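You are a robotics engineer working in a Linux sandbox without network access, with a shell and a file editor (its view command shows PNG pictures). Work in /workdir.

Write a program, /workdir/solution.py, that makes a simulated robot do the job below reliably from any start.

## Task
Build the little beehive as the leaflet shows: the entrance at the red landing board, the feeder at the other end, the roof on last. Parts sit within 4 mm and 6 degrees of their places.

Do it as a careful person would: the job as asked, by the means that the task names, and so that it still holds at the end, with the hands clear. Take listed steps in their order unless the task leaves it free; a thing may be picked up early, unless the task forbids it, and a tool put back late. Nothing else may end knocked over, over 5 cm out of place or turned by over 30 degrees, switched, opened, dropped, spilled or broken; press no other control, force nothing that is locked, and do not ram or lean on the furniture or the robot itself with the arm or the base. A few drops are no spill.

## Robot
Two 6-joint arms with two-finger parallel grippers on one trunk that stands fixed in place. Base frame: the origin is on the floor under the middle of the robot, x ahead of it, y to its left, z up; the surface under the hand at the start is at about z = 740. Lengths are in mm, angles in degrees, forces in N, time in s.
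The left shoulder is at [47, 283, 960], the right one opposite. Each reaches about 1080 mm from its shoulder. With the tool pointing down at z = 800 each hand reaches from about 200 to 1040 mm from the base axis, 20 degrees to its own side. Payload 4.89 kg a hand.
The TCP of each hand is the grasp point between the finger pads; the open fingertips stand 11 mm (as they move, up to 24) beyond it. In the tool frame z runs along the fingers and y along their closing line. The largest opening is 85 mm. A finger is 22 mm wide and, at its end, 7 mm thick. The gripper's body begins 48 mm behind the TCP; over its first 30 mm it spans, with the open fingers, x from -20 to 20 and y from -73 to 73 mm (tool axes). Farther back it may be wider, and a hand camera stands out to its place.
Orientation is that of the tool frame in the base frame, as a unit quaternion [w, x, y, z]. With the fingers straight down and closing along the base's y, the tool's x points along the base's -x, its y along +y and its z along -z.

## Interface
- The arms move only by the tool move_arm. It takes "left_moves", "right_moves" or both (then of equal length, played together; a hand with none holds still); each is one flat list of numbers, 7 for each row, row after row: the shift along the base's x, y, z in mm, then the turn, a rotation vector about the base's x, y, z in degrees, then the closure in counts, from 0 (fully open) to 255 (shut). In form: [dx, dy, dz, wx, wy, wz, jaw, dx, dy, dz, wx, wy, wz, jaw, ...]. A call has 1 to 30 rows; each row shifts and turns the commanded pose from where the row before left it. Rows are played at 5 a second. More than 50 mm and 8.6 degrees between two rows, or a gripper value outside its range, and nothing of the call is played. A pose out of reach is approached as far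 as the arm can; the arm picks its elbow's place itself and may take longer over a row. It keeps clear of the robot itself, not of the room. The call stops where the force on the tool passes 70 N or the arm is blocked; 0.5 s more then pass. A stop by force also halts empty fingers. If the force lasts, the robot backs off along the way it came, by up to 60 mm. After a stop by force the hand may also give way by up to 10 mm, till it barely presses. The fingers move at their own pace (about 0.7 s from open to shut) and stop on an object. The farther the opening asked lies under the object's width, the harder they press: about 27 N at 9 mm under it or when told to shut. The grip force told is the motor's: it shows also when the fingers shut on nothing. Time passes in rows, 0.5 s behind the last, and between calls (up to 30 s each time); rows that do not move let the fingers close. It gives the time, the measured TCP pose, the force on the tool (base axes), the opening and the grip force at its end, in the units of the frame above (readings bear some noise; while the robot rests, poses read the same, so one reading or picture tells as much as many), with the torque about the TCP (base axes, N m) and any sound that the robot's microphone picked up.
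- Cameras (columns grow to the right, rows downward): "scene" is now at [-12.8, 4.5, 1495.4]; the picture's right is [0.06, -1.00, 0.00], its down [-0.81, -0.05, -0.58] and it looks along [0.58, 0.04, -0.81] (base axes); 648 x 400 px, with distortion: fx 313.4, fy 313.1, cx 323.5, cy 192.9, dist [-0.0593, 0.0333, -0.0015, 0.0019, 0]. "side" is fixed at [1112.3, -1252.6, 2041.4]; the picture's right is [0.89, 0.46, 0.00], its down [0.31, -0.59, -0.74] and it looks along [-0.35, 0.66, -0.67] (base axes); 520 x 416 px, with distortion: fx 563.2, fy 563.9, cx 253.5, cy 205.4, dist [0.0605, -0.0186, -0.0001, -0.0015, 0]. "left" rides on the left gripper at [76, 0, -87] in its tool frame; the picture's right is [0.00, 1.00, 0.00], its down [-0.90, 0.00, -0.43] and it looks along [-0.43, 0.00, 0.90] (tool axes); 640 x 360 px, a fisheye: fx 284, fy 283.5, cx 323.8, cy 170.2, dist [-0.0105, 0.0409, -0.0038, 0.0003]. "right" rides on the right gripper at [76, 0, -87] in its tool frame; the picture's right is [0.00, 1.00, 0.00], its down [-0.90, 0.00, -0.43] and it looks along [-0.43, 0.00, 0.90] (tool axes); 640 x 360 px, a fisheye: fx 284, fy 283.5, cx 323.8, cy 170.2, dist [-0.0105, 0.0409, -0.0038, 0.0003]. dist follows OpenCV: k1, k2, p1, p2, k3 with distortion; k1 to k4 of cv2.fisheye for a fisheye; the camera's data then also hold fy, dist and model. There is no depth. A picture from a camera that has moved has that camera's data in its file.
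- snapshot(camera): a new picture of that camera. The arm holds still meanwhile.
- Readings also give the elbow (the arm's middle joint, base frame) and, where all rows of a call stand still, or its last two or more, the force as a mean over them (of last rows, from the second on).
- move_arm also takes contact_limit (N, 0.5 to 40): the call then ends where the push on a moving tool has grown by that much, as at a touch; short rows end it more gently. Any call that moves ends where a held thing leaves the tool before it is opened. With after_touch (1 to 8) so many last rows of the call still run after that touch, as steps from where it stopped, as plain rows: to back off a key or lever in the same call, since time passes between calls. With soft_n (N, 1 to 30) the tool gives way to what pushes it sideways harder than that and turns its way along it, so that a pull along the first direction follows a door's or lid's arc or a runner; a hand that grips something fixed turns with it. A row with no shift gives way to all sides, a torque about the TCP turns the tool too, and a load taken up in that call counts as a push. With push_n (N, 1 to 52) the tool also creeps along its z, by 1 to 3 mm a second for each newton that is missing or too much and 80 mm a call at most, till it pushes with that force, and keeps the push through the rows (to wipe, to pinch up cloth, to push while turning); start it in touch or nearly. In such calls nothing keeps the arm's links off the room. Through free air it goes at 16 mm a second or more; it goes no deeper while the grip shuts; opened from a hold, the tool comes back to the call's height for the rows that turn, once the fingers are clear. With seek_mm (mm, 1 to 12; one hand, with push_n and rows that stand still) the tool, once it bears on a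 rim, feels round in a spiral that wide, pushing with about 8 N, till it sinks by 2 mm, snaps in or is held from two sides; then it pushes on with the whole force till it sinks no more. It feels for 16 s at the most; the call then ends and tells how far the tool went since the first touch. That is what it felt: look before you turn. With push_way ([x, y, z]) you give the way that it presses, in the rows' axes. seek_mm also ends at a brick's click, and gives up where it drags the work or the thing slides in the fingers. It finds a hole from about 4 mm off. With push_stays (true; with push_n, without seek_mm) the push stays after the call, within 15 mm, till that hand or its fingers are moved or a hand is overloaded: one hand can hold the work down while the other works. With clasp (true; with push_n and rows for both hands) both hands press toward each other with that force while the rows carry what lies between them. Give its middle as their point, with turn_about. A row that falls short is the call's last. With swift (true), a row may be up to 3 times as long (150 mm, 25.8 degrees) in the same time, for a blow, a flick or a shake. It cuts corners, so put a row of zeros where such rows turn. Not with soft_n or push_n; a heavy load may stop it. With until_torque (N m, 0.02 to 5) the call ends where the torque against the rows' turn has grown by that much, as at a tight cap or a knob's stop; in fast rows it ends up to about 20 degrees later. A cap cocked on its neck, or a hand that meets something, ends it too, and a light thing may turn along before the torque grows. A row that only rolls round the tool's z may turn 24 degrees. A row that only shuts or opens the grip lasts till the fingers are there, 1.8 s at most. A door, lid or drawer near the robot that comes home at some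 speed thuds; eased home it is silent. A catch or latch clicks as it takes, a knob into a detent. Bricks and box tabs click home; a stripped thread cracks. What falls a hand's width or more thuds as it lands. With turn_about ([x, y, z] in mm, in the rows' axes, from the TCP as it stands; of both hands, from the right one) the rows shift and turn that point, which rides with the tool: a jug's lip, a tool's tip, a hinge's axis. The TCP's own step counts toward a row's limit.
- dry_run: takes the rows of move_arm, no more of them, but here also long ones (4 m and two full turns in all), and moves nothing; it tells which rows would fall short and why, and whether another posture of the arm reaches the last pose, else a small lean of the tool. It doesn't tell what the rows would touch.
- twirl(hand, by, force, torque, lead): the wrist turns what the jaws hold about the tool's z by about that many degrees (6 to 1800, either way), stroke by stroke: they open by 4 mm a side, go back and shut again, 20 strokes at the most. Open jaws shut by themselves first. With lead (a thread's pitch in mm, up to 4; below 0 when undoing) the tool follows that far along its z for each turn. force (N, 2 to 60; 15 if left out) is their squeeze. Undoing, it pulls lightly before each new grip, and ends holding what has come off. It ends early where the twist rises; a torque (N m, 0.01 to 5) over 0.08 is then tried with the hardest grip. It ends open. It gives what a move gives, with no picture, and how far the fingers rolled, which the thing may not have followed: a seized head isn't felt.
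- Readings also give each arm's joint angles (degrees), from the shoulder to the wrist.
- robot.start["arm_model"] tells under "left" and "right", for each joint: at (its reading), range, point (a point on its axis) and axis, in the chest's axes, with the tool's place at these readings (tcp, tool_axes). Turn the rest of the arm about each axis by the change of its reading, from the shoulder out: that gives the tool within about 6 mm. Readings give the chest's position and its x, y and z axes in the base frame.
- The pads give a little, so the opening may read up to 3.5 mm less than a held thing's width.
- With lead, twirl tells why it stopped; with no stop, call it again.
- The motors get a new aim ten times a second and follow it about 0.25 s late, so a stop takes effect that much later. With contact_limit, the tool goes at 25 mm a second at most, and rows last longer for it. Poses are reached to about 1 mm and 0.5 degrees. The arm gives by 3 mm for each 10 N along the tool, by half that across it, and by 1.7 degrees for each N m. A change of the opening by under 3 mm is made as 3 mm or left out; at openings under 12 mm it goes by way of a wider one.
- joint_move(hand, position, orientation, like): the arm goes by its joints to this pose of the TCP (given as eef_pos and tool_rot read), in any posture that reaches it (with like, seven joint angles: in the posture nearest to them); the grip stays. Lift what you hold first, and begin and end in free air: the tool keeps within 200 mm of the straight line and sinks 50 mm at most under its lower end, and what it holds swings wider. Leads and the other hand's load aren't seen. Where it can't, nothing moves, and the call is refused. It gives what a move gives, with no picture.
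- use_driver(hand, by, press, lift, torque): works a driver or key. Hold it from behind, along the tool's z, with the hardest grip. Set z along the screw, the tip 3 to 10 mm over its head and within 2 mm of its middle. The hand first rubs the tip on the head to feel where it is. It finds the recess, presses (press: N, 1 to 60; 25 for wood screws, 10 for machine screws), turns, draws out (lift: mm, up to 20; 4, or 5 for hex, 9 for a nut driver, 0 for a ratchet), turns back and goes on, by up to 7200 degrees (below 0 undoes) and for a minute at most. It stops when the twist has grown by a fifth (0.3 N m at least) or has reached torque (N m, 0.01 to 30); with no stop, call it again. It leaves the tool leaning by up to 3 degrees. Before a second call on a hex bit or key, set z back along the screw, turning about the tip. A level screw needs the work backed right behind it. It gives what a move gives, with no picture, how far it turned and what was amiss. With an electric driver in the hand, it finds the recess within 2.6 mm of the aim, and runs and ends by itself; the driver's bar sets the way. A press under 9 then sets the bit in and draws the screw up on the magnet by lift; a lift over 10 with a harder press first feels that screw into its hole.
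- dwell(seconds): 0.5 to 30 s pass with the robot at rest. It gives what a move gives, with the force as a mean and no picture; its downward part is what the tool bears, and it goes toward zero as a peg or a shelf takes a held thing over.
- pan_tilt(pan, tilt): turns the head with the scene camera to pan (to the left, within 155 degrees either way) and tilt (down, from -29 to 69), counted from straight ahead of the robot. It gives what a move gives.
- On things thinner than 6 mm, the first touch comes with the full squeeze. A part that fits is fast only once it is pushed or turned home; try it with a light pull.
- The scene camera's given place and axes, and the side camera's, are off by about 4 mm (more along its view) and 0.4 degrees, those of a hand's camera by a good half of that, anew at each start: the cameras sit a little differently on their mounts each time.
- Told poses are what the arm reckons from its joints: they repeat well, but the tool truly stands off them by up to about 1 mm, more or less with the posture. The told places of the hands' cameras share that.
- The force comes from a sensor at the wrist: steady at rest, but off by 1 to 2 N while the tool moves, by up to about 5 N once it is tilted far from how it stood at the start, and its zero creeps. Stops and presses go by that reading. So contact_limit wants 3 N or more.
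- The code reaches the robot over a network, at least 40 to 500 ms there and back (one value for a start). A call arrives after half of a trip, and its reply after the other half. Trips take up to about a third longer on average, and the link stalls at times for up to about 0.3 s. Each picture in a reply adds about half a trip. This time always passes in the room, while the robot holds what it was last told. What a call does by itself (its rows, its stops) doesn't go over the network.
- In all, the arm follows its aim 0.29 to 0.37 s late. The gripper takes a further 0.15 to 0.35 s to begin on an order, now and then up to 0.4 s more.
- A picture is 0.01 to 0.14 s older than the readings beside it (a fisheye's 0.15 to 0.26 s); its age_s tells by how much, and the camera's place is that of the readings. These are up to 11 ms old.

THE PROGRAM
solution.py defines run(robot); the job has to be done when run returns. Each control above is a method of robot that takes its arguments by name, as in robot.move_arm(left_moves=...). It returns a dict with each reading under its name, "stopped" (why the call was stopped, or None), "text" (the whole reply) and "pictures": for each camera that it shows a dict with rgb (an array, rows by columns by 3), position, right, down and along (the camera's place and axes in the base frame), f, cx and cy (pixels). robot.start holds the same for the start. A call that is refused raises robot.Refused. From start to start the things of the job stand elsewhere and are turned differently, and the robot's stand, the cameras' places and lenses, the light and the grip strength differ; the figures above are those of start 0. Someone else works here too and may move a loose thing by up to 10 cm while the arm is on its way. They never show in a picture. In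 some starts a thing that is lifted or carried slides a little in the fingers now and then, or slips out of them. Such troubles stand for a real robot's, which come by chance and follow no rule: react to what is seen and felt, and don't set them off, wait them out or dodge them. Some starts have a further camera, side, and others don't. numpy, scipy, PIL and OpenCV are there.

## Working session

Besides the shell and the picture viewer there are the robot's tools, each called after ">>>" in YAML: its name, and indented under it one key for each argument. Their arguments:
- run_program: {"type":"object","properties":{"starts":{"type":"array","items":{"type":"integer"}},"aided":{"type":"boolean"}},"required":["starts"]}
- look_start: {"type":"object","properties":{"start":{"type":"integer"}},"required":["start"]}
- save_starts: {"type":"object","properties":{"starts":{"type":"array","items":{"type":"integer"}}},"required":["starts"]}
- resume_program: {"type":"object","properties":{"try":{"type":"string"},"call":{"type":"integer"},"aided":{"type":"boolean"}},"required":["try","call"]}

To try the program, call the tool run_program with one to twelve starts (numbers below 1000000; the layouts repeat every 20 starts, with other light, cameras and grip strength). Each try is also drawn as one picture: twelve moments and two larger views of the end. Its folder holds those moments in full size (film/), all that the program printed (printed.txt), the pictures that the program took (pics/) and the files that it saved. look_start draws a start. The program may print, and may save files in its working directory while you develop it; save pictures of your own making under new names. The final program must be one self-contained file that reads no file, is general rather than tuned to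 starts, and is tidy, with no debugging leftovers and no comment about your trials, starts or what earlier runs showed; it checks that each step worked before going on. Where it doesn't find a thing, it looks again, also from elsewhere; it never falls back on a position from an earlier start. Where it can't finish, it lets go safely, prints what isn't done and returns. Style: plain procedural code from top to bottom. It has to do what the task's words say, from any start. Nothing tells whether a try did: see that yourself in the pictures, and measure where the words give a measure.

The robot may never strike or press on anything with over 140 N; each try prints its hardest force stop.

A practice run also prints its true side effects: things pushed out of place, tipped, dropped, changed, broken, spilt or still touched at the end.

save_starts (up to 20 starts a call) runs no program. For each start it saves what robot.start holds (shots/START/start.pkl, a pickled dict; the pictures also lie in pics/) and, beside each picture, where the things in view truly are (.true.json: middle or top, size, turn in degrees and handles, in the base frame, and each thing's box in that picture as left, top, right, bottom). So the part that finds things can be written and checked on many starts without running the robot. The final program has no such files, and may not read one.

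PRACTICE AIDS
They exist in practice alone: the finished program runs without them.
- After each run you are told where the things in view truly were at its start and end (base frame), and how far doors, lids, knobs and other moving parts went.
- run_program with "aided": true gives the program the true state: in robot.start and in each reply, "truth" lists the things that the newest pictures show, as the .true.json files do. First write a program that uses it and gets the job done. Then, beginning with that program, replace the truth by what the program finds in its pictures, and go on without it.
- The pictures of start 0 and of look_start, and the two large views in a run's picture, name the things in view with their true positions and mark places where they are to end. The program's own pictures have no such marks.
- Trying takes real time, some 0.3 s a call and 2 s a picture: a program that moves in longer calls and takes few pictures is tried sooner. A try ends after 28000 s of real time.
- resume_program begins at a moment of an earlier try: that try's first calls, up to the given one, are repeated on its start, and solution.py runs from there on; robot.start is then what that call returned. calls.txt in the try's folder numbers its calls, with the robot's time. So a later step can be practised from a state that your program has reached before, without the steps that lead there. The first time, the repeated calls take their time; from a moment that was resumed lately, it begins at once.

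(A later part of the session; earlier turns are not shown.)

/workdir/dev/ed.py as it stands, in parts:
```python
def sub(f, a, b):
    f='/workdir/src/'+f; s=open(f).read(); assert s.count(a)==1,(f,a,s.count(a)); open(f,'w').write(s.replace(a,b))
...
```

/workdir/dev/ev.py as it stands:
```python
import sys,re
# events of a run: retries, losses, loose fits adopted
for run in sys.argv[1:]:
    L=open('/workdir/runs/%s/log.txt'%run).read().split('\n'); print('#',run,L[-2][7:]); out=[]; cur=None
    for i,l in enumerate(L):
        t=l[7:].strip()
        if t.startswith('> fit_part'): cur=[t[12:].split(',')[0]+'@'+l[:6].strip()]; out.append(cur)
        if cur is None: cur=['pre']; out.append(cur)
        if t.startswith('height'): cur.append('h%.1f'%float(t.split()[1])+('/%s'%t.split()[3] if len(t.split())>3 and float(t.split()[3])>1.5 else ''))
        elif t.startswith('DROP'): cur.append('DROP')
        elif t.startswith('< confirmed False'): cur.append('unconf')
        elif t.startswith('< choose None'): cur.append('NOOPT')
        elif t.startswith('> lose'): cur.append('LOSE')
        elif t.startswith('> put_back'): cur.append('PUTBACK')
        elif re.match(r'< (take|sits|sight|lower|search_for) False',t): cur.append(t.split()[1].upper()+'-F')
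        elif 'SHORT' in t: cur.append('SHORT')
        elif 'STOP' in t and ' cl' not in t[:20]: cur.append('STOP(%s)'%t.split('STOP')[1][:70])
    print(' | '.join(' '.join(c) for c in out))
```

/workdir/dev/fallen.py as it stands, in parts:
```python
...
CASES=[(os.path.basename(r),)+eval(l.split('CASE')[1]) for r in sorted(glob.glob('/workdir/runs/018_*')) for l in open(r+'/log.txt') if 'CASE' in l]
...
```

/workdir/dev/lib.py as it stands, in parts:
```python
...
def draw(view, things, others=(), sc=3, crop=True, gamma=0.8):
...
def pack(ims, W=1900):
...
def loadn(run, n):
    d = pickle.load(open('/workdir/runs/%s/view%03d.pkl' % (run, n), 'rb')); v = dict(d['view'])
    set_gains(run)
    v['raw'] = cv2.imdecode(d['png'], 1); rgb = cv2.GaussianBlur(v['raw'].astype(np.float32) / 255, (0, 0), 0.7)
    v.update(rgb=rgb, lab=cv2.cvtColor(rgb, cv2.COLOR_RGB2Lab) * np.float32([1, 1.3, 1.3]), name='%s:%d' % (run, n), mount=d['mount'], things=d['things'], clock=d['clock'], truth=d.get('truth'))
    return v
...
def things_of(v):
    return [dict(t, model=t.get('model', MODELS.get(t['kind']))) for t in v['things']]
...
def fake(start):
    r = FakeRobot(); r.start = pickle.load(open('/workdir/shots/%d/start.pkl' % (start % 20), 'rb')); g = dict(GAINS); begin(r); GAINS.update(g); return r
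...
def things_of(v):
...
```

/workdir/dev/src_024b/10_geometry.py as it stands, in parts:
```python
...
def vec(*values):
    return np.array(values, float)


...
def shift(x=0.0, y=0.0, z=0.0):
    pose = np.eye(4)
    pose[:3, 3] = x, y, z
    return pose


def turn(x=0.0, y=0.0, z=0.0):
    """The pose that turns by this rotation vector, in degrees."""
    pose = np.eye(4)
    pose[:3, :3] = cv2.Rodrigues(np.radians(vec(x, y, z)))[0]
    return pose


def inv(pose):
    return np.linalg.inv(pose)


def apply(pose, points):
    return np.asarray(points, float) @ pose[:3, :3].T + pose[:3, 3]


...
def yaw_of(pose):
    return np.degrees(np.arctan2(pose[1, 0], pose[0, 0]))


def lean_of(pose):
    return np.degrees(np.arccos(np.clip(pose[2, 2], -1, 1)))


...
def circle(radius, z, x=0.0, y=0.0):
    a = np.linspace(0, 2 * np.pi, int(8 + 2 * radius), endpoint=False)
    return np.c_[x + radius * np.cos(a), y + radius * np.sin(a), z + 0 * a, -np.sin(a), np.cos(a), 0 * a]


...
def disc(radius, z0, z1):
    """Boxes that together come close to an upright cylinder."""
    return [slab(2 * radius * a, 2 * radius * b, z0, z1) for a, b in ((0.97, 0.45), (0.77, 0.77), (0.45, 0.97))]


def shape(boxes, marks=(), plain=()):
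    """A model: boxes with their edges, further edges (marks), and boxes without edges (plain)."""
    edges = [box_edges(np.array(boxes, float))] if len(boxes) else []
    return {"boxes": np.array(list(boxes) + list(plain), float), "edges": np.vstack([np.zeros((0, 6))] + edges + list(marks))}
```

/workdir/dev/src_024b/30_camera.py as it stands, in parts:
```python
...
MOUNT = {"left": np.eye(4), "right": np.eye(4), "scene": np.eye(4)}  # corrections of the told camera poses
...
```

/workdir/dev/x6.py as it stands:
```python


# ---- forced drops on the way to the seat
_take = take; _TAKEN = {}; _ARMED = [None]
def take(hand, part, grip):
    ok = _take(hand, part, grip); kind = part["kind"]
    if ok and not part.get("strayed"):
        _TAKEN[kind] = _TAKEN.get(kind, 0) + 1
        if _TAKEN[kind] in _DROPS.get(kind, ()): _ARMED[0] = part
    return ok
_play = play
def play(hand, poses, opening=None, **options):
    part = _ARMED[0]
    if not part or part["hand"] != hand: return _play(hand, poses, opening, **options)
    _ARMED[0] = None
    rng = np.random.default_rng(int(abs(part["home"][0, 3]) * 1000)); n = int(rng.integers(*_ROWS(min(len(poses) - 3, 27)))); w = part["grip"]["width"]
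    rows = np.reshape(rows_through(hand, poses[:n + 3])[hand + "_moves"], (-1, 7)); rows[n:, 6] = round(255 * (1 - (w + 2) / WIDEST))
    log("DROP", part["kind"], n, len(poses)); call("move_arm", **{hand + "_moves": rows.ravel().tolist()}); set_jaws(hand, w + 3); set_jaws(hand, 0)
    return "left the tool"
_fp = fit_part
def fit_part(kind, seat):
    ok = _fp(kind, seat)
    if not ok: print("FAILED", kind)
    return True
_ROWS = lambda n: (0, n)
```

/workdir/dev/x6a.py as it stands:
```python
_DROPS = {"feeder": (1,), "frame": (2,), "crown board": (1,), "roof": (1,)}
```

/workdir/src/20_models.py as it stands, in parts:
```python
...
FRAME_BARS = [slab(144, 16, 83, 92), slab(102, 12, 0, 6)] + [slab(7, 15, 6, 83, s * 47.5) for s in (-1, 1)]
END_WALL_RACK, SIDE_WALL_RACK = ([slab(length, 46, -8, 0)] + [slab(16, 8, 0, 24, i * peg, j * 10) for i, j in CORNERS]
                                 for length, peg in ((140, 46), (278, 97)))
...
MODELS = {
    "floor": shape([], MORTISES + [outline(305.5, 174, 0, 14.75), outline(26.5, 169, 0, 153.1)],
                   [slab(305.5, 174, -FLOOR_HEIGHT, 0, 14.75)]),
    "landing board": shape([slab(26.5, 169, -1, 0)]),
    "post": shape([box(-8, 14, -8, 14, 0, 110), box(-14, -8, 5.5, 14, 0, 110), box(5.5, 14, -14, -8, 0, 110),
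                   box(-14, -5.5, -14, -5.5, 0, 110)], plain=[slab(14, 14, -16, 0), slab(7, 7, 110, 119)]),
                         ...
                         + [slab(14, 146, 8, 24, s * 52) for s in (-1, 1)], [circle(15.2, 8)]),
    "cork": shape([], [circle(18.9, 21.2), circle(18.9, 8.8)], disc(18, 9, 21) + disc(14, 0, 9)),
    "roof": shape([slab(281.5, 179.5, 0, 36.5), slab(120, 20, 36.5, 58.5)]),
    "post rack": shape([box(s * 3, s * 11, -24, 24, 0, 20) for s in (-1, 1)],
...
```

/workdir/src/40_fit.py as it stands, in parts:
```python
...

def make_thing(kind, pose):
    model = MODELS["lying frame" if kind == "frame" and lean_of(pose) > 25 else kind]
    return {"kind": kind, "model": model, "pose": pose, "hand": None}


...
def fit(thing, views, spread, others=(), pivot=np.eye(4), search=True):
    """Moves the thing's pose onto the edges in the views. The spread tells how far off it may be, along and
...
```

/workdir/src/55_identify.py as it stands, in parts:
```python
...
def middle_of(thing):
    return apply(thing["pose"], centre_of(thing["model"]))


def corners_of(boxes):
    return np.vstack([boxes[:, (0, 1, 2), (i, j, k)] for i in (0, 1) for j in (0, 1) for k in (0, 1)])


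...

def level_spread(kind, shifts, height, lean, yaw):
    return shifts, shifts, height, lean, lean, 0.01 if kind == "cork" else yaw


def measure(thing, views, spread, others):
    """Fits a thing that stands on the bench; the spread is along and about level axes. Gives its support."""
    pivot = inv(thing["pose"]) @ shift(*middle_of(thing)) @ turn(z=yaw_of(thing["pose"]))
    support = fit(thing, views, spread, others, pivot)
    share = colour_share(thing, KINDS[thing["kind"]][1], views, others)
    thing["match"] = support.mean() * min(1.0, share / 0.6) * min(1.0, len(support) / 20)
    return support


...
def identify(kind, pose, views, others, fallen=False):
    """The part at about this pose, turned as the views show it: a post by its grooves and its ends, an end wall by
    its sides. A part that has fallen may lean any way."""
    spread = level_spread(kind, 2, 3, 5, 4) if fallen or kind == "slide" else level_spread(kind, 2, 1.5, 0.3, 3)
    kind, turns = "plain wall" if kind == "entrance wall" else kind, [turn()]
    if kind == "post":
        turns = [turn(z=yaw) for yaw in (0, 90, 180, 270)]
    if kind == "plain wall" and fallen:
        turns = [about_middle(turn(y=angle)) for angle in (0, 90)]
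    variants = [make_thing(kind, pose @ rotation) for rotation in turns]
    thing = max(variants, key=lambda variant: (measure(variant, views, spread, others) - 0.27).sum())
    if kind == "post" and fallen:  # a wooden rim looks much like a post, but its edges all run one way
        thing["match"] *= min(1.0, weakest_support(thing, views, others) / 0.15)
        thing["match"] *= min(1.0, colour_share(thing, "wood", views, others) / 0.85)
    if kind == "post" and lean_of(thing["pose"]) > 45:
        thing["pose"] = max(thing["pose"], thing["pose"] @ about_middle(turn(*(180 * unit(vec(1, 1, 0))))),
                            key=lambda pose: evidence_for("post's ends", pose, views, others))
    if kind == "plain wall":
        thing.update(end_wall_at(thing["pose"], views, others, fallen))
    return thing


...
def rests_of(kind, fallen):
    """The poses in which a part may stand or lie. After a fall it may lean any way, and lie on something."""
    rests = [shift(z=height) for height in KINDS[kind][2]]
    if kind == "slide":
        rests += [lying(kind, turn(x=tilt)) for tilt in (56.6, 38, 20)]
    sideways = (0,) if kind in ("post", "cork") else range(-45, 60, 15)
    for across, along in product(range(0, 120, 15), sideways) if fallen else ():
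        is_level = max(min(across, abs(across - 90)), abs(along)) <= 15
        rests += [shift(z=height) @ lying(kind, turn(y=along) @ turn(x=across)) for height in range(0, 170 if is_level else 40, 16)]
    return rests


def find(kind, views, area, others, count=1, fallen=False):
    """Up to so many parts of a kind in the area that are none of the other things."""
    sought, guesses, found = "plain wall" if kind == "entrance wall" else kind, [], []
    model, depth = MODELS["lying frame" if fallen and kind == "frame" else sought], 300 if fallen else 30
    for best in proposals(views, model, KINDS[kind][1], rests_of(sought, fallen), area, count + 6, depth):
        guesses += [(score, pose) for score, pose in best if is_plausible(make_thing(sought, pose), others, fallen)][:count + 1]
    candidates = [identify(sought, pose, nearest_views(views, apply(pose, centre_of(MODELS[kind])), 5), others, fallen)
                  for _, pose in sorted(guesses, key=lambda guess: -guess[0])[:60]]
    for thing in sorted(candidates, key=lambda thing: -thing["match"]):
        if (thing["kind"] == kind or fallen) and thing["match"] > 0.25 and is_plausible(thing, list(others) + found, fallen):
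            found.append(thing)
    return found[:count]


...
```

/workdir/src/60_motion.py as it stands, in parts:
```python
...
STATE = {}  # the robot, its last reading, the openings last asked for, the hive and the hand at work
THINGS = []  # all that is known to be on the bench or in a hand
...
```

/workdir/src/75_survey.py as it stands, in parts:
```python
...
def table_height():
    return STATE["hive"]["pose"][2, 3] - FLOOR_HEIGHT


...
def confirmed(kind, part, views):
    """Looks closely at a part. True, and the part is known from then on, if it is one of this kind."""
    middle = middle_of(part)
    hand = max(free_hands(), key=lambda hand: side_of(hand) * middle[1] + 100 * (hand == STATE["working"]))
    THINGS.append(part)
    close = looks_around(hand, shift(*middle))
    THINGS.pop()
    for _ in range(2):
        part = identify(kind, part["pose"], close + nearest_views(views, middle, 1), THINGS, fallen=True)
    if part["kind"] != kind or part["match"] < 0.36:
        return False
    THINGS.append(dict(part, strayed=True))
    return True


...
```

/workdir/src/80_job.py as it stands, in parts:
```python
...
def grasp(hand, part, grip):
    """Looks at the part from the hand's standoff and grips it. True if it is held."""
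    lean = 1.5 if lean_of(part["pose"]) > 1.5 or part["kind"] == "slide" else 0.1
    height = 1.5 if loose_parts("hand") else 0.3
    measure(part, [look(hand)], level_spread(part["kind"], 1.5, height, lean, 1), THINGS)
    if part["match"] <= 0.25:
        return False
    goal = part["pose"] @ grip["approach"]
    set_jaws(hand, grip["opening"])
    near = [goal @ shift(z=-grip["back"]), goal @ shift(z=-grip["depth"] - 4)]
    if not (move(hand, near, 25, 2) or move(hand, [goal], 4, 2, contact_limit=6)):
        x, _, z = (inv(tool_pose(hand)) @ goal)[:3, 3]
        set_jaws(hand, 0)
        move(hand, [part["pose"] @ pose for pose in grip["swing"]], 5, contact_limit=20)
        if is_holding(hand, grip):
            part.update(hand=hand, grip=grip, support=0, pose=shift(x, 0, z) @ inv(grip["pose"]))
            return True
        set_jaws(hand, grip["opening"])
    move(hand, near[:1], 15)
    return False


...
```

View /workdir/v/a.png

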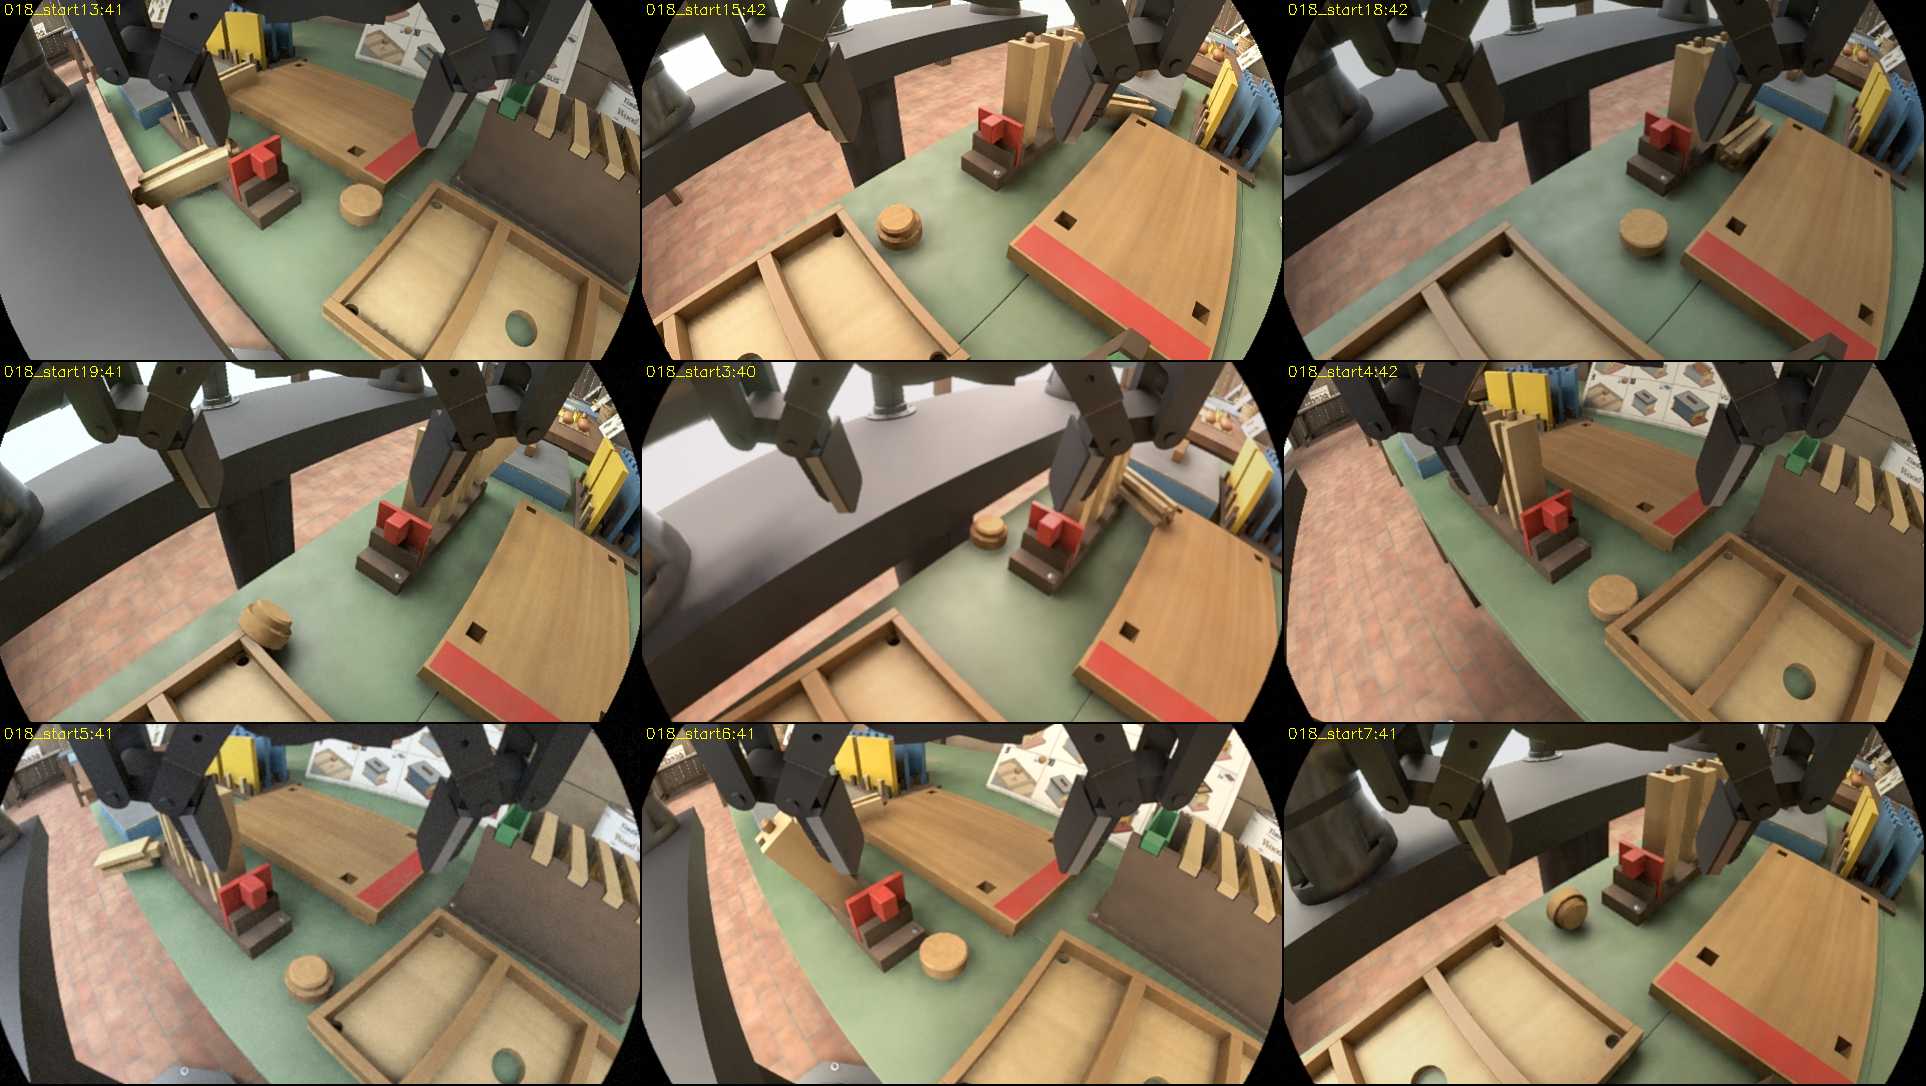

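```bash
cd /workdir && python - <<'E'
exec(open('dev/ed.py').read())
sub('20_models.py','''    "cork": shape([], [circle(18.9, 21.2), circle(18.9, 8.8)], disc(18, 9, 21) + disc(14, 0, 9)),
''','''    "cork": shape([], CORK_RIMS[:2], disc(18, 9, 21) + disc(14, 0, 9)),
    "lying cork": shape([], CORK_RIMS, disc(18, 9, 21) + disc(14, 0, 9)),
''')
sub('20_models.py','END_WALL_RACK, SIDE','CORK_RIMS = [circle(18.9, 21.2), circle(18.9, 8.8), circle(14, 0)]\nEND_WALL_RACK, SIDE')
sub('40_fit.py','''    model = MODELS["lying frame" if kind == "frame" and lean_of(pose) > 25 else kind]
    return {"kind": kind, "model": model, "pose": pose, "hand": None}''','''    return {"kind": kind, "model": model_of(kind, lean_of(pose) > 25), "pose": pose, "hand": None}''')
sub('40_fit.py','''def make_thing(''','''def model_of(kind, toppled):
    """Some parts show more of their edges once they have toppled."""
    return MODELS.get("lying " + kind, MODELS[kind]) if toppled else MODELS[kind]


def make_thing(''')
sub('55_identify.py','''    model, depth = MODELS["lying frame" if fallen and kind == "frame" else sought], 300 if fallen else 30
''','''    model, depth = model_of(sought, fallen), 300 if fallen else 30
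''')
sub('55_identify.py','product(range(0, 120, 15), sideways)','product(range(0, 195 if kind == "cork" else 120, 15), sideways)')
sub('55_identify.py','''0.01 if kind == "cork" else yaw''','''yaw''')
sub('55_identify.py','''def level_spread(kind, shifts, height, lean, yaw):
    return shifts, shifts, height, lean, lean, yaw


''','')
sub('55_identify.py','''    spread = level_spread(kind, 2, 3, 5, 4) if fallen or kind == "slide" else level_spread(kind, 2, 1.5, 0.3, 3)''','''    spread = (2, 3, 5, 4) if fallen or kind == "slide" else (2, 1.5, 0.3, 3)''')
sub('55_identify.py','''    """Fits a thing that stands on the bench; the spread is along and about level axes. Gives its support."""
    pivot = inv(thing["pose"]) @ shift(*middle_of(thing)) @ turn(z=yaw_of(thing["pose"]))
    support = fit(thing, views, spread, others, pivot)''','''    """Fits a thing that stands still; the spread is in its place, height, lean and yaw. Gives its support."""
    place, height, lean, yaw = spread
    if thing["kind"] == "cork" and abs(thing["pose"][2, 2]) > 0.9:
        yaw = 0.01
    pivot = inv(thing["pose"]) @ shift(*middle_of(thing)) @ turn(z=yaw_of(thing["pose"]))
    support = fit(thing, views, (place, place, height, lean, lean, yaw), others, pivot)''')
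sub('80_job.py','level_spread(part["kind"], 1.5, height, lean, 1)','(1.5, height, lean, 1)')
E
grep -n level_spread src/*.py; cat > /tmp/a.py <<'E'
exec(open('/workdir/dev/t56.py').read().split('def one')[0])
ims=[]
def one(i):
    c=CASES[i]; hv=[loadn(c[0],n) for n in range(c[2],c[3])]; vs=[loadn(c[0],n) for n in range(c[3],c[4])]; fake(int(c[0].split('start')[1])); MOUNT.update(hv[0]['mount']); THINGS[:]=things_of(hv[0])
    hive=STATE['hive']=[t for t in THINGS if t['kind']=='floor'][0]; x,y=c[8][:2]; kind='cork'
    F=find(c[1],hv,((x-130,x+130),(y-130,y+130),table_height()),THINGS,4,True); s='%d '%i; Q=[]
    for p in F:
        q=identify(kind,identify(kind,p['pose'],vs+hv[:1],THINGS,True)['pose'],vs+hv[:1],THINGS,True); Q.append(q); s+='[%.2f>%.2f %s lean %.0f]'%(p['match'],q['match'],np.round(middle_of(q)-vec(x,y,table_height())),lean_of(q['pose']))
    return s,[draw(v,Q[:1],THINGS,3) for v in vs[:2]] if Q else []
from multiprocessing import Pool
with Pool(2) as P:
    for s,im in P.imap(one,(2,9,16,20,33,39,46,53,60)): print(s); ims+=[i for i in im if i.shape[1]<600]
cv2.imwrite('/workdir/v/a.png',pack(ims,1930))
E
python /tmp/a.py
```

```text
2 [0.67>0.60 [ 39. -12.  11.] lean 1][0.63>0.59 [ 39. -12.  11.] lean 1][0.53>0.29 [-47. 121.  25.] lean 69][0.48>0.32 [-32. 110.  30.] lean 75]
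9 [0.55>0.53 [-31. -38.   4.] lean 1][0.49>0.52 [-31. -38.   4.] lean 2][0.47>0.22 [ -67. -103.   26.] lean 100][0.36>0.21 [  72. -106.   34.] lean 104]
16 [0.62>0.54 [34. 14. 10.] lean 1][0.39>0.35 [34. 14. 19.] lean 179][0.38>0.14 [-35. -97.  26.] lean 100][0.35>0.15 [-33. -90.  39.] lean 88]
20 [0.55>0.40 [  5. -59.  14.] lean 18][0.51>0.40 [  5. -59.  14.] lean 18][0.41>0.14 [   4. -106.   27.] lean 92][0.33>0.32 [  6. -56.  22.] lean 160]
33 [0.52>0.43 [-28.  74.  11.] lean 177][0.48>0.24 [ -5. -81.  25.] lean 100][0.36>0.19 [  2. -82.  52.] lean 78][0.34>0.02 [ -45. -128.   33.] lean 71]
39 [0.61>0.61 [ -3. -17.  10.] lean 1][0.57>0.61 [ -3. -17.  10.] lean 1][0.42>0.22 [-25. -82.  23.] lean 99][0.39>0.24 [ -2. -17.  31.] lean 178]
46 [0.47>0.48 [-29. -15.   3.] lean 2][0.40>0.44 [-29. -15.  12.] lean 177][0.39>0.22 [-51. -80.  16.] lean 91][0.35>0.20 [ -58. -128.   26.] lean 88]
53 [0.62>0.61 [-15.   2.  10.] lean 1][0.60>0.61 [-15.   2.  10.] lean 0][0.45>0.27 [-16.   2.  23.] lean 2][0.38>0.22 [-80. -89.  29.] lean 101]
60 [0.56>0.49 [-48.   6.  19.] lean 88][0.39>0.24 [-73. -85.  15.] lean 82][0.38>0.22 [ -66. -129.   52.] lean 94][0.36>0.19 [ 64. -70.  35.] lean 99]
```

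View /workdir/v/a.png

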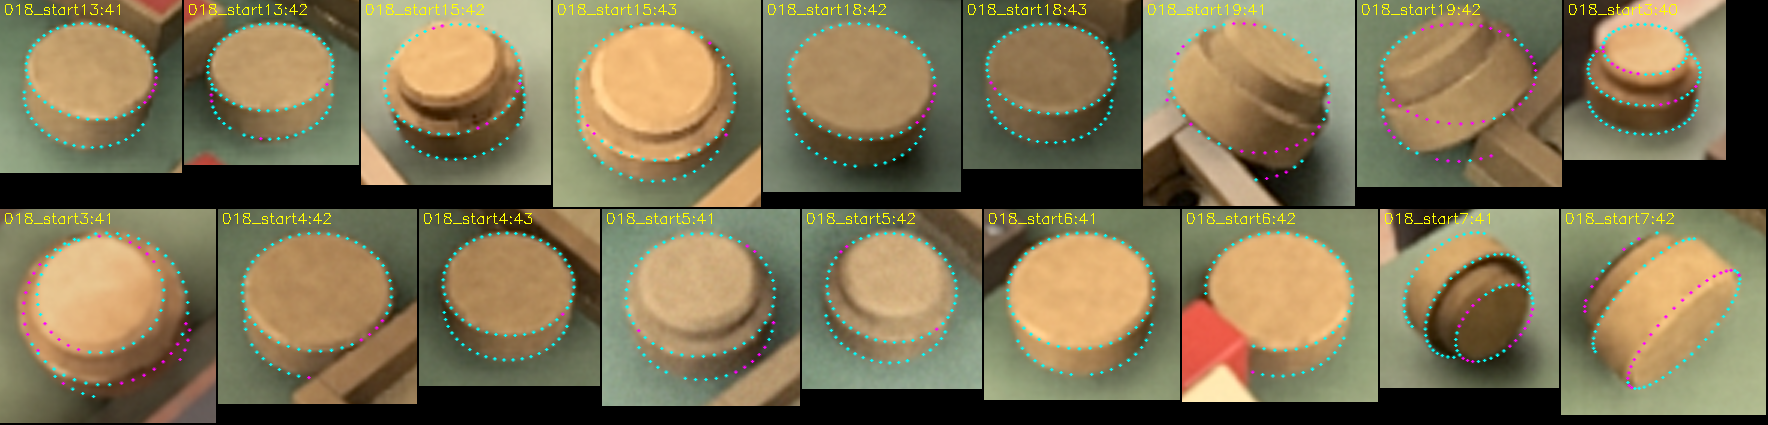

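```bash
cd /workdir && python - <<'E'
exec(open('dev/ed.py').read())
sub('20_models.py','circle(14, 0)]','circle(13, 0)]')
sub('75_survey.py','''    if part["kind"] != kind or part["match"] < 0.36:
''','''    lowest = apply(part["pose"], corners_of(part["model"]["boxes"]))[:, 2].min()
    if part["kind"] != kind or part["match"] < 0.36 or lowest < table_height() - 4:
''')
E
dev/build.sh dev/tail.py dev/x6.py dev/x6a.py
```

```text
1847 solution.py
```

>>> run_program:
  starts: [20,23,24,27,31,33]
  aided: true

```text
start 20: the program ran to its end; ended at 2584 s after 853 calls; force stops 0; side effects: none; picture: runs/025_start20/film.png
truly, at the start (base frame, mm): grooved post middle [370.0, 130.0, 810.0], turned -90.0 degrees; grooved post middle [370.0, 72.0, 810.0], turned -90.0 degrees; grooved post middle [370.0, 14.0, 810.0], turned -90.0 degrees; grooved post middle [370.0, -44.0, 810.0], turned -90.0 degrees; notched side wall middle [652.0, 318.0, 803.0], turned -90.0 degrees; notched side wall middle [610.0, 318.0, 803.0], turned -90.0 degrees; plain end wall middle [568.0, 388.0, 803.0], turned -90.0 degrees; entrance wall middle [563.0, 248.0, 803.0], turned -90.0 degrees; entrance slide middle [662.0, 104.0, 747.0], turned -134.0 degrees; syrup feeder middle [602.0, -225.0, 799.0], turned -90.0 degrees; comb frame middle [602.0, -261.0, 800.0], turned -90.0 degrees; comb frame middle [602.0, -297.0, 800.0], turned -90.0 degrees; comb frame middle [602.0, -333.0, 800.0], turned -90.0 degrees; comb frame middle [602.0, -369.0, 800.0], turned -90.0 degrees; comb frame middle [602.0, -405.0, 800.0], turned -90.0 degrees; crown board middle [406.0, -357.0, 752.0], turned -89.0 degrees
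truly, at the end (base frame, mm): grooved post middle [602.0, -108.0, 815.0], turned -90.0 degrees; grooved post middle [468.0, 128.0, 815.0], turned 90.0 degrees; grooved post middle [602.0, 127.0, 815.0], turned -1.0 degrees; grooved post middle [468.0, -108.0, 815.0], turned -180.0 degrees; notched side wall middle [468.0, 11.0, 819.0], turned -90.0 degrees; notched side wall middle [602.0, 10.0, 819.0], turned -90.0 degrees; plain end wall middle [534.0, 128.0, 819.0], turned -1.0 degrees; entrance wall middle [534.0, -112.0, 819.0], turned 0.0 degrees; entrance slide middle [535.0, -124.0, 787.0], turned 0.0 degrees; syrup feeder middle [689.0, 67.0, 752.0], turned 7.0 degrees; comb frame middle [535.0, 28.0, 828.0], turned -90.0 degrees; comb frame middle [535.0, -44.0, 828.0], turned -90.0 degrees; comb frame middle [535.0, -8.0, 828.0], turned -90.0 degrees; comb frame middle [535.0, 64.0, 828.0], turned -90.0 degrees; comb frame middle [535.0, -80.0, 828.0], turned -90.0 degrees; crown board middle [535.0, 10.0, 886.0], turned -90.0 degrees
FAILED feeder
The hive is built.

start 23: the program ran to its end; ended at 1575 s after 584 calls; force stops 0; side effects: none; picture: runs/025_start23/film.png
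truly, at the start (base frame, mm): grooved post middle [270.0, 130.0, 810.0], turned -90.0 degrees; grooved post middle [270.0, 72.0, 810.0], turned -90.0 degrees; grooved post middle [270.0, 14.0, 810.0], turned -90.0 degrees; grooved post middle [270.0, -44.0, 810.0], turned -90.0 degrees; notched side wall middle [552.0, 318.0, 803.0], turned -90.0 degrees; notched side wall middle [510.0, 318.0, 803.0], turned -90.0 degrees; plain end wall middle [468.0, 388.0, 803.0], turned -90.0 degrees; entrance wall middle [463.0, 248.0, 803.0], turned -90.0 degrees; entrance slide middle [270.0, -86.0, 781.0], turned 0.0 degrees; syrup feeder middle [502.0, -225.0, 799.0], turned -90.0 degrees; comb frame middle [502.0, -261.0, 800.0], turned -90.0 degrees; comb frame middle [502.0, -297.0, 800.0], turned -90.0 degrees; comb frame middle [502.0, -333.0, 800.0], turned -90.0 degrees; comb frame middle [502.0, -369.0, 800.0], turned -90.0 degrees; comb frame middle [502.0, -405.0, 800.0], turned -90.0 degrees; crown board middle [295.0, -348.0, 752.0], turned -93.0 degrees
truly, at the end (base frame, mm): grooved post middle [502.0, -108.0, 815.0], turned -90.0 degrees; grooved post middle [368.0, 128.0, 815.0], turned 90.0 degrees; grooved post middle [502.0, 128.0, 815.0], turned 0.0 degrees; grooved post middle [368.0, -108.0, 815.0], turned 180.0 degrees; notched side wall middle [368.0, 11.0, 819.0], turned -90.0 degrees; notched side wall middle [502.0, 10.0, 819.0], turned -90.0 degrees; plain end wall middle [435.0, 129.0, 819.0], turned 0.0 degrees; entrance wall middle [434.0, -113.0, 819.0], turned 0.0 degrees; entrance slide middle [434.0, -124.0, 787.0], turned 0.0 degrees; syrup feeder middle [436.0, 101.0, 827.0], turned 90.0 degrees; comb frame middle [435.0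, -7.0, 828.0], turned -90.0 degrees; comb frame middle [435.0, -44.0, 828.0], turned -90.0 degrees; comb frame middle [436.0, 64.0, 828.0], turned -90.0 degrees; comb frame middle [435.0, 28.0, 828.0], turned -90.0 degrees; comb frame middle [435.0, -80.0, 828.0], turned -90.0 degrees; crown board middle [435.0, 10.0, 886.0], turned -90.0 degrees
The hive is built.

start 24: the simulator could not run this start; take another

start 27: the program ran to its end; ended at 3058 s after 920 calls; force stops 0; side effects: none; picture: runs/025_start27/film.png
truly, at the start (base frame, mm): grooved post middle [320.0, 30.0, 810.0], turned -90.0 degrees; grooved post middle [320.0, -28.0, 810.0], turned -90.0 degrees; grooved post middle [320.0, -86.0, 810.0], turned -90.0 degrees; grooved post middle [320.0, -144.0, 810.0], turned -90.0 degrees; notched side wall middle [602.0, 218.0, 803.0], turned -90.0 degrees; notched side wall middle [560.0, 218.0, 803.0], turned -90.0 degrees; plain end wall middle [518.0, 288.0, 803.0], turned -90.0 degrees; entrance wall middle [513.0, 148.0, 803.0], turned -90.0 degrees; entrance slide middle [320.0, -186.0, 781.0], turned 0.0 degrees; syrup feeder middle [552.0, -325.0, 799.0], turned -90.0 degrees; comb frame middle [552.0, -361.0, 800.0], turned -90.0 degrees; comb frame middle [552.0, -397.0, 800.0], turned -90.0 degrees; comb frame middle [552.0, -433.0, 800.0], turned -90.0 degrees; comb frame middle [552.0, -469.0, 800.0], turned -90.0 degrees; comb frame middle [552.0, -505.0, 800.0], turned -90.0 degrees; crown board middle [346.0, -427.0, 752.0], turned -87.0 degrees
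truly, at the end (base frame, mm): grooved post middle [418.0, -208.0, 815.0], turned -180.0 degrees; grooved post middle [418.0, 29.0, 816.0], turned 90.0 degrees; grooved post middle [553.0, 28.0, 816.0], turned 0.0 degrees; grooved post middle [552.0, -208.0, 816.0], turned -93.0 degrees; notched side wall middle [419.0, -89.0, 819.0], turned 90.0 degrees; notched side wall middle [553.0, -90.0, 819.0], turned 90.0 degrees; plain end wall middle [486.0, 28.0, 819.0], turned 0.0 degrees; entrance wall middle [485.0, -212.0, 819.0], turned 0.0 degrees; entrance slide middle [486.0, -224.0, 787.0], turned 0.0 degrees; syrup feeder middle [486.0, 0.0, 827.0], turned 90.0 degrees; comb frame middle [485.0, -143.0, 828.0], turned -90.0 degrees; comb frame middle [486.0, -36.0, 828.0], turned -90.0 degrees; comb frame middle [486.0, -108.0, 828.0], turned -90.0 degrees; comb frame middle [486.0, -71.0, 828.0], turned -90.0 degrees; comb frame middle [485.0, -179.0, 828.0], turned -90.0 degrees; crown board middle [485.0, -91.0, 886.0], turned -91.0 degrees
FAILED roof
The hive is built.

start 31: the simulator could not run this start; take another

start 33: the simulator could not run this start; take another
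```

```bash
cd /workdir; ls runs | grep 025; python dev/ev.py 025_start20 025_start23 025_start27 | cut -c1-1800; for s in 24 31 33; do tail -n 3 runs/025_start$s/log.txt 2>/dev/null | cut -c1-200; done
```

```text
025_start20
025_start23
025_start24
025_start27
025_start31
025_start33
# 025_start20  END real 7107 cpu 1817
pre NOOPT NOOPT | post@145.6 h6.3 h-0.5 | post@201.1 h5.8 h-0.3 | post@256.7 h6.0 h-0.4 | post@316.3 h6.8 h-0.2 | side wall@368.9 h10.4 h8.6 h100.4 h-0.9 | side wall@464.1 h99.7 h-0.7 | plain wall@517.2 h100.2 h-1.3 | entrance wall@575.6 h99.9 h0.3 | slide@631.0 NOOPT NOOPT NOOPT h22.5 h0.7 | feeder@709.3 DROP LOWER-F LOSE unconf unconf unconf unconf unconf unconf unconf unconf unconf unconf unconf unconf SEARCH_FOR-F unconf unconf unconf unconf unconf unconf unconf unconf SEARCH_FOR-F | frame@1612.3 h5.5 h5.5 | frame@1681.2 DROP LOWER-F LOSE h1.0 h0.7 | frame@1844.4 LOSE TAKE-F h1.5 h1.2 | frame@1988.9 h0.8 h0.7 | frame@2038.0 h1.4 h1.2 | crown board@2086.4 DROP LOWER-F LOSE h0.0 h-0.1 | cork@2249.6 LOSE TAKE-F h6.9 h1.1 | roof@2384.0 DROP LOWER-F LOSE h18.9 h0.3
# 025_start23  END real 5852 cpu 1627
pre NOOPT NOOPT NOOPT | post@84.4 h5.9 h-0.3 | post@159.6 h6.3 h0.4 | post@211.5 h6.2 h-0.9 | post@266.8 h5.5 h0.4 | side wall@314.1 h100.7 h-0.5 | side wall@368.9 h99.4 h-0.3 | plain wall@418.6 h99.9 h-1.2 | entrance wall@473.3 h100.3 h0.2 | slide@525.1 NOOPT NOOPT NOOPT h21.8 h0.9 | feeder@598.0 DROP LOWER-F LOSE h1.1 h0.4 | frame@766.1 h5.3 h5.3 | frame@810.3 STOP( row 5 (right hand): the held thing left the tool; the commanded pose ) DROP LOWER-F LOSE h5.9 h5.7 | frame@961.1 h0.9 h0.2 | frame@1007.2 LOSE TAKE-F h0.8 h-0.0 | frame@1145.4 h0.4 h-0.1 | crown board@1191.5 DROP LOWER-F LOSE SHORT h-0.4 h-0.4 | cork@1346.2 h1.9 h-0.2 | roof@1389.2 DROP LOWER-F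 LOSE SHORT h19.8 h0.3
# 025_start27  END real 13054 cpu 7117
pre NOOPT NOOPT NOOPT | post@95.8 h5.7 h-0.4 | post@192.5 h13.8 h5.7 h-0.4 | post@258.5 h12.5 h12.6 h14.4 h7.3 h-1.1 | post@353.4 h5.6 h0.3 | side wall@409.1 h99.8 h-0.8 | side wall@491.4 h100.3 h-0.6 | plain wall@557.6 h99.6 h-0.9 | entrance wall@619.8 h99.7 h-0.3 | slide@679.5 NOOPT NOOPT NOOPT h31.0 h30.0 h29.8 h31.6 h31.4 SIGHT-F h22.3 h0.3 | feeder@819.9 STOP( row 6 (right hand): the held thing left the tool; the commanded pose ) DROP LOWER-F LOSE h1.2 h1.1 | frame@998.7 h5.0 h5.0 | frame@1053.7 DROP LOWER-F LOSE h5.4 h5.4 | frame@1224.4 LOSE TAKE-F h0.9 h0.9 | frame@1377.2 LOSE TAKE-F h1.1 h0.6 | frame@1531.5 LOSE TAKE-F h1.5 h1.3 | crown board@1685.0 DROP LOWER-F LOSE SHORT h0.2 h-0.3 | cork@1855.5 h3.0 h0.2 | roof@1905.3 DROP LOWER-F LOSE unconf LOSE TAKE-F LOSE TAKE-F LOSE TAKE-F LOSE TAKE-F LOSE TAKE-F LOSE TAKE-F LOSE TAKE-F LOSE TAKE-F
1286.5      < find (frame[701.7, -333.1, 753.2, -0.4, 0.0, -0.1]m0.59, frame[700.9, -262.5, 753.0, -1.0, 0.2, 0.5]m0.36, frame[694.4, -233.6, 769.0, -9.0, -1.2, -179.4]m0.32, frame[498.7, -434.3, 759.
1286.5      > confirmed (frame, frame[701.7, -333.1, 753.2, -0.4, 0.0, -0.1]m0.59, (view, view, view, view, view, view))
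1286.5       > park (left)
1215.6      < find (frame[501.9, -236.7, 753.0, -1.9, -0.3, 0.0]m0.55, frame[501.5, -191.8, 752.6, 3.7, -0.2, -0.0]m0.52, frame[490.7, -247.9, 775.0, 0.8, -0.3, 0.2]m0.47, frame[478.0, 112.1, 877.7, 7
1215.6      > confirmed (frame, frame[501.9, -236.7, 753.0, -1.9, -0.3, 0.0]m0.55, (view, view, view, view, view, view))
1215.6       > park (left)
1743.1      > find 
1743.1      < find ()
1743.1      > park (right)
```

```bash
cd /workdir; wc -l src/*.py; cat dev/build.sh; ls dev; nproc; free -m
```

```text
   15 src/00_head.py
  148 src/10_geometry.py
  102 src/20_models.py
   62 src/30_camera.py
  170 src/40_fit.py
  114 src/50_find.py
  172 src/55_identify.py
  229 src/60_motion.py
  184 src/70_plan.py
  174 src/75_survey.py
  365 src/80_job.py
 1735 total
#!/bin/bash
# usage: build.sh [extra files...]; with none, the final program
cd /workdir; cat src/*.py "$@" > solution.py; python -m py_compile solution.py && wc -l solution.py
base0.py
build.sh
cal.pkl
cam0.py
cases
cm.py
colours.pkl
colours2.pkl
dv.py
dv2.py
ed.py
ev.py
fallen.py
floorcol.pkl
hv.py
lib.py
mont.py
mount16.pkl
mv.py
sl.py
solution_016.py
src_016
src_020
src_022
src_024
src_024b
st.py
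sum.py
survey0.py
t1.py
t10.py
t11.py
t12.py
t13.py
t14.py
t15.py
t16.py
t17.py
t18.py
t19.py
t2.py
t20.py
t21.py
t22.py
t23.py
t24.py
t25.py
t26.py
t27.py
t28.py
t29.py
t3.py
t30.py
t31.py
t32.py
t33.py
t34.py
t35.py
t36.py
t4.py
t40.py
t41.py
t42.py
t43.py
t44.py
t45.py
t46.py
t47.py
t48.py
t49.py
t5.py
t50.py
t51.py
t52.py
t53.py
t54.py
t55.py
t56.py
t57.py
t58.py
t59.py
t6.py
t60.py
t61.py
t62.py
t63.py
t7.py
t8.py
t9.py
tail.py
tail_dry.py
things.pkl
tr.py
x1.py
x2.py
x3.py
x4.py
x4a.py
x4b.py
x4c.py
x5.py
x5a.py
x6.py
x6a.py
x6b.py
2
               total        used        free      shared  buff/cache   available
Mem:            3984         320        3718          13         139        3664
Swap:              0           0           0
```

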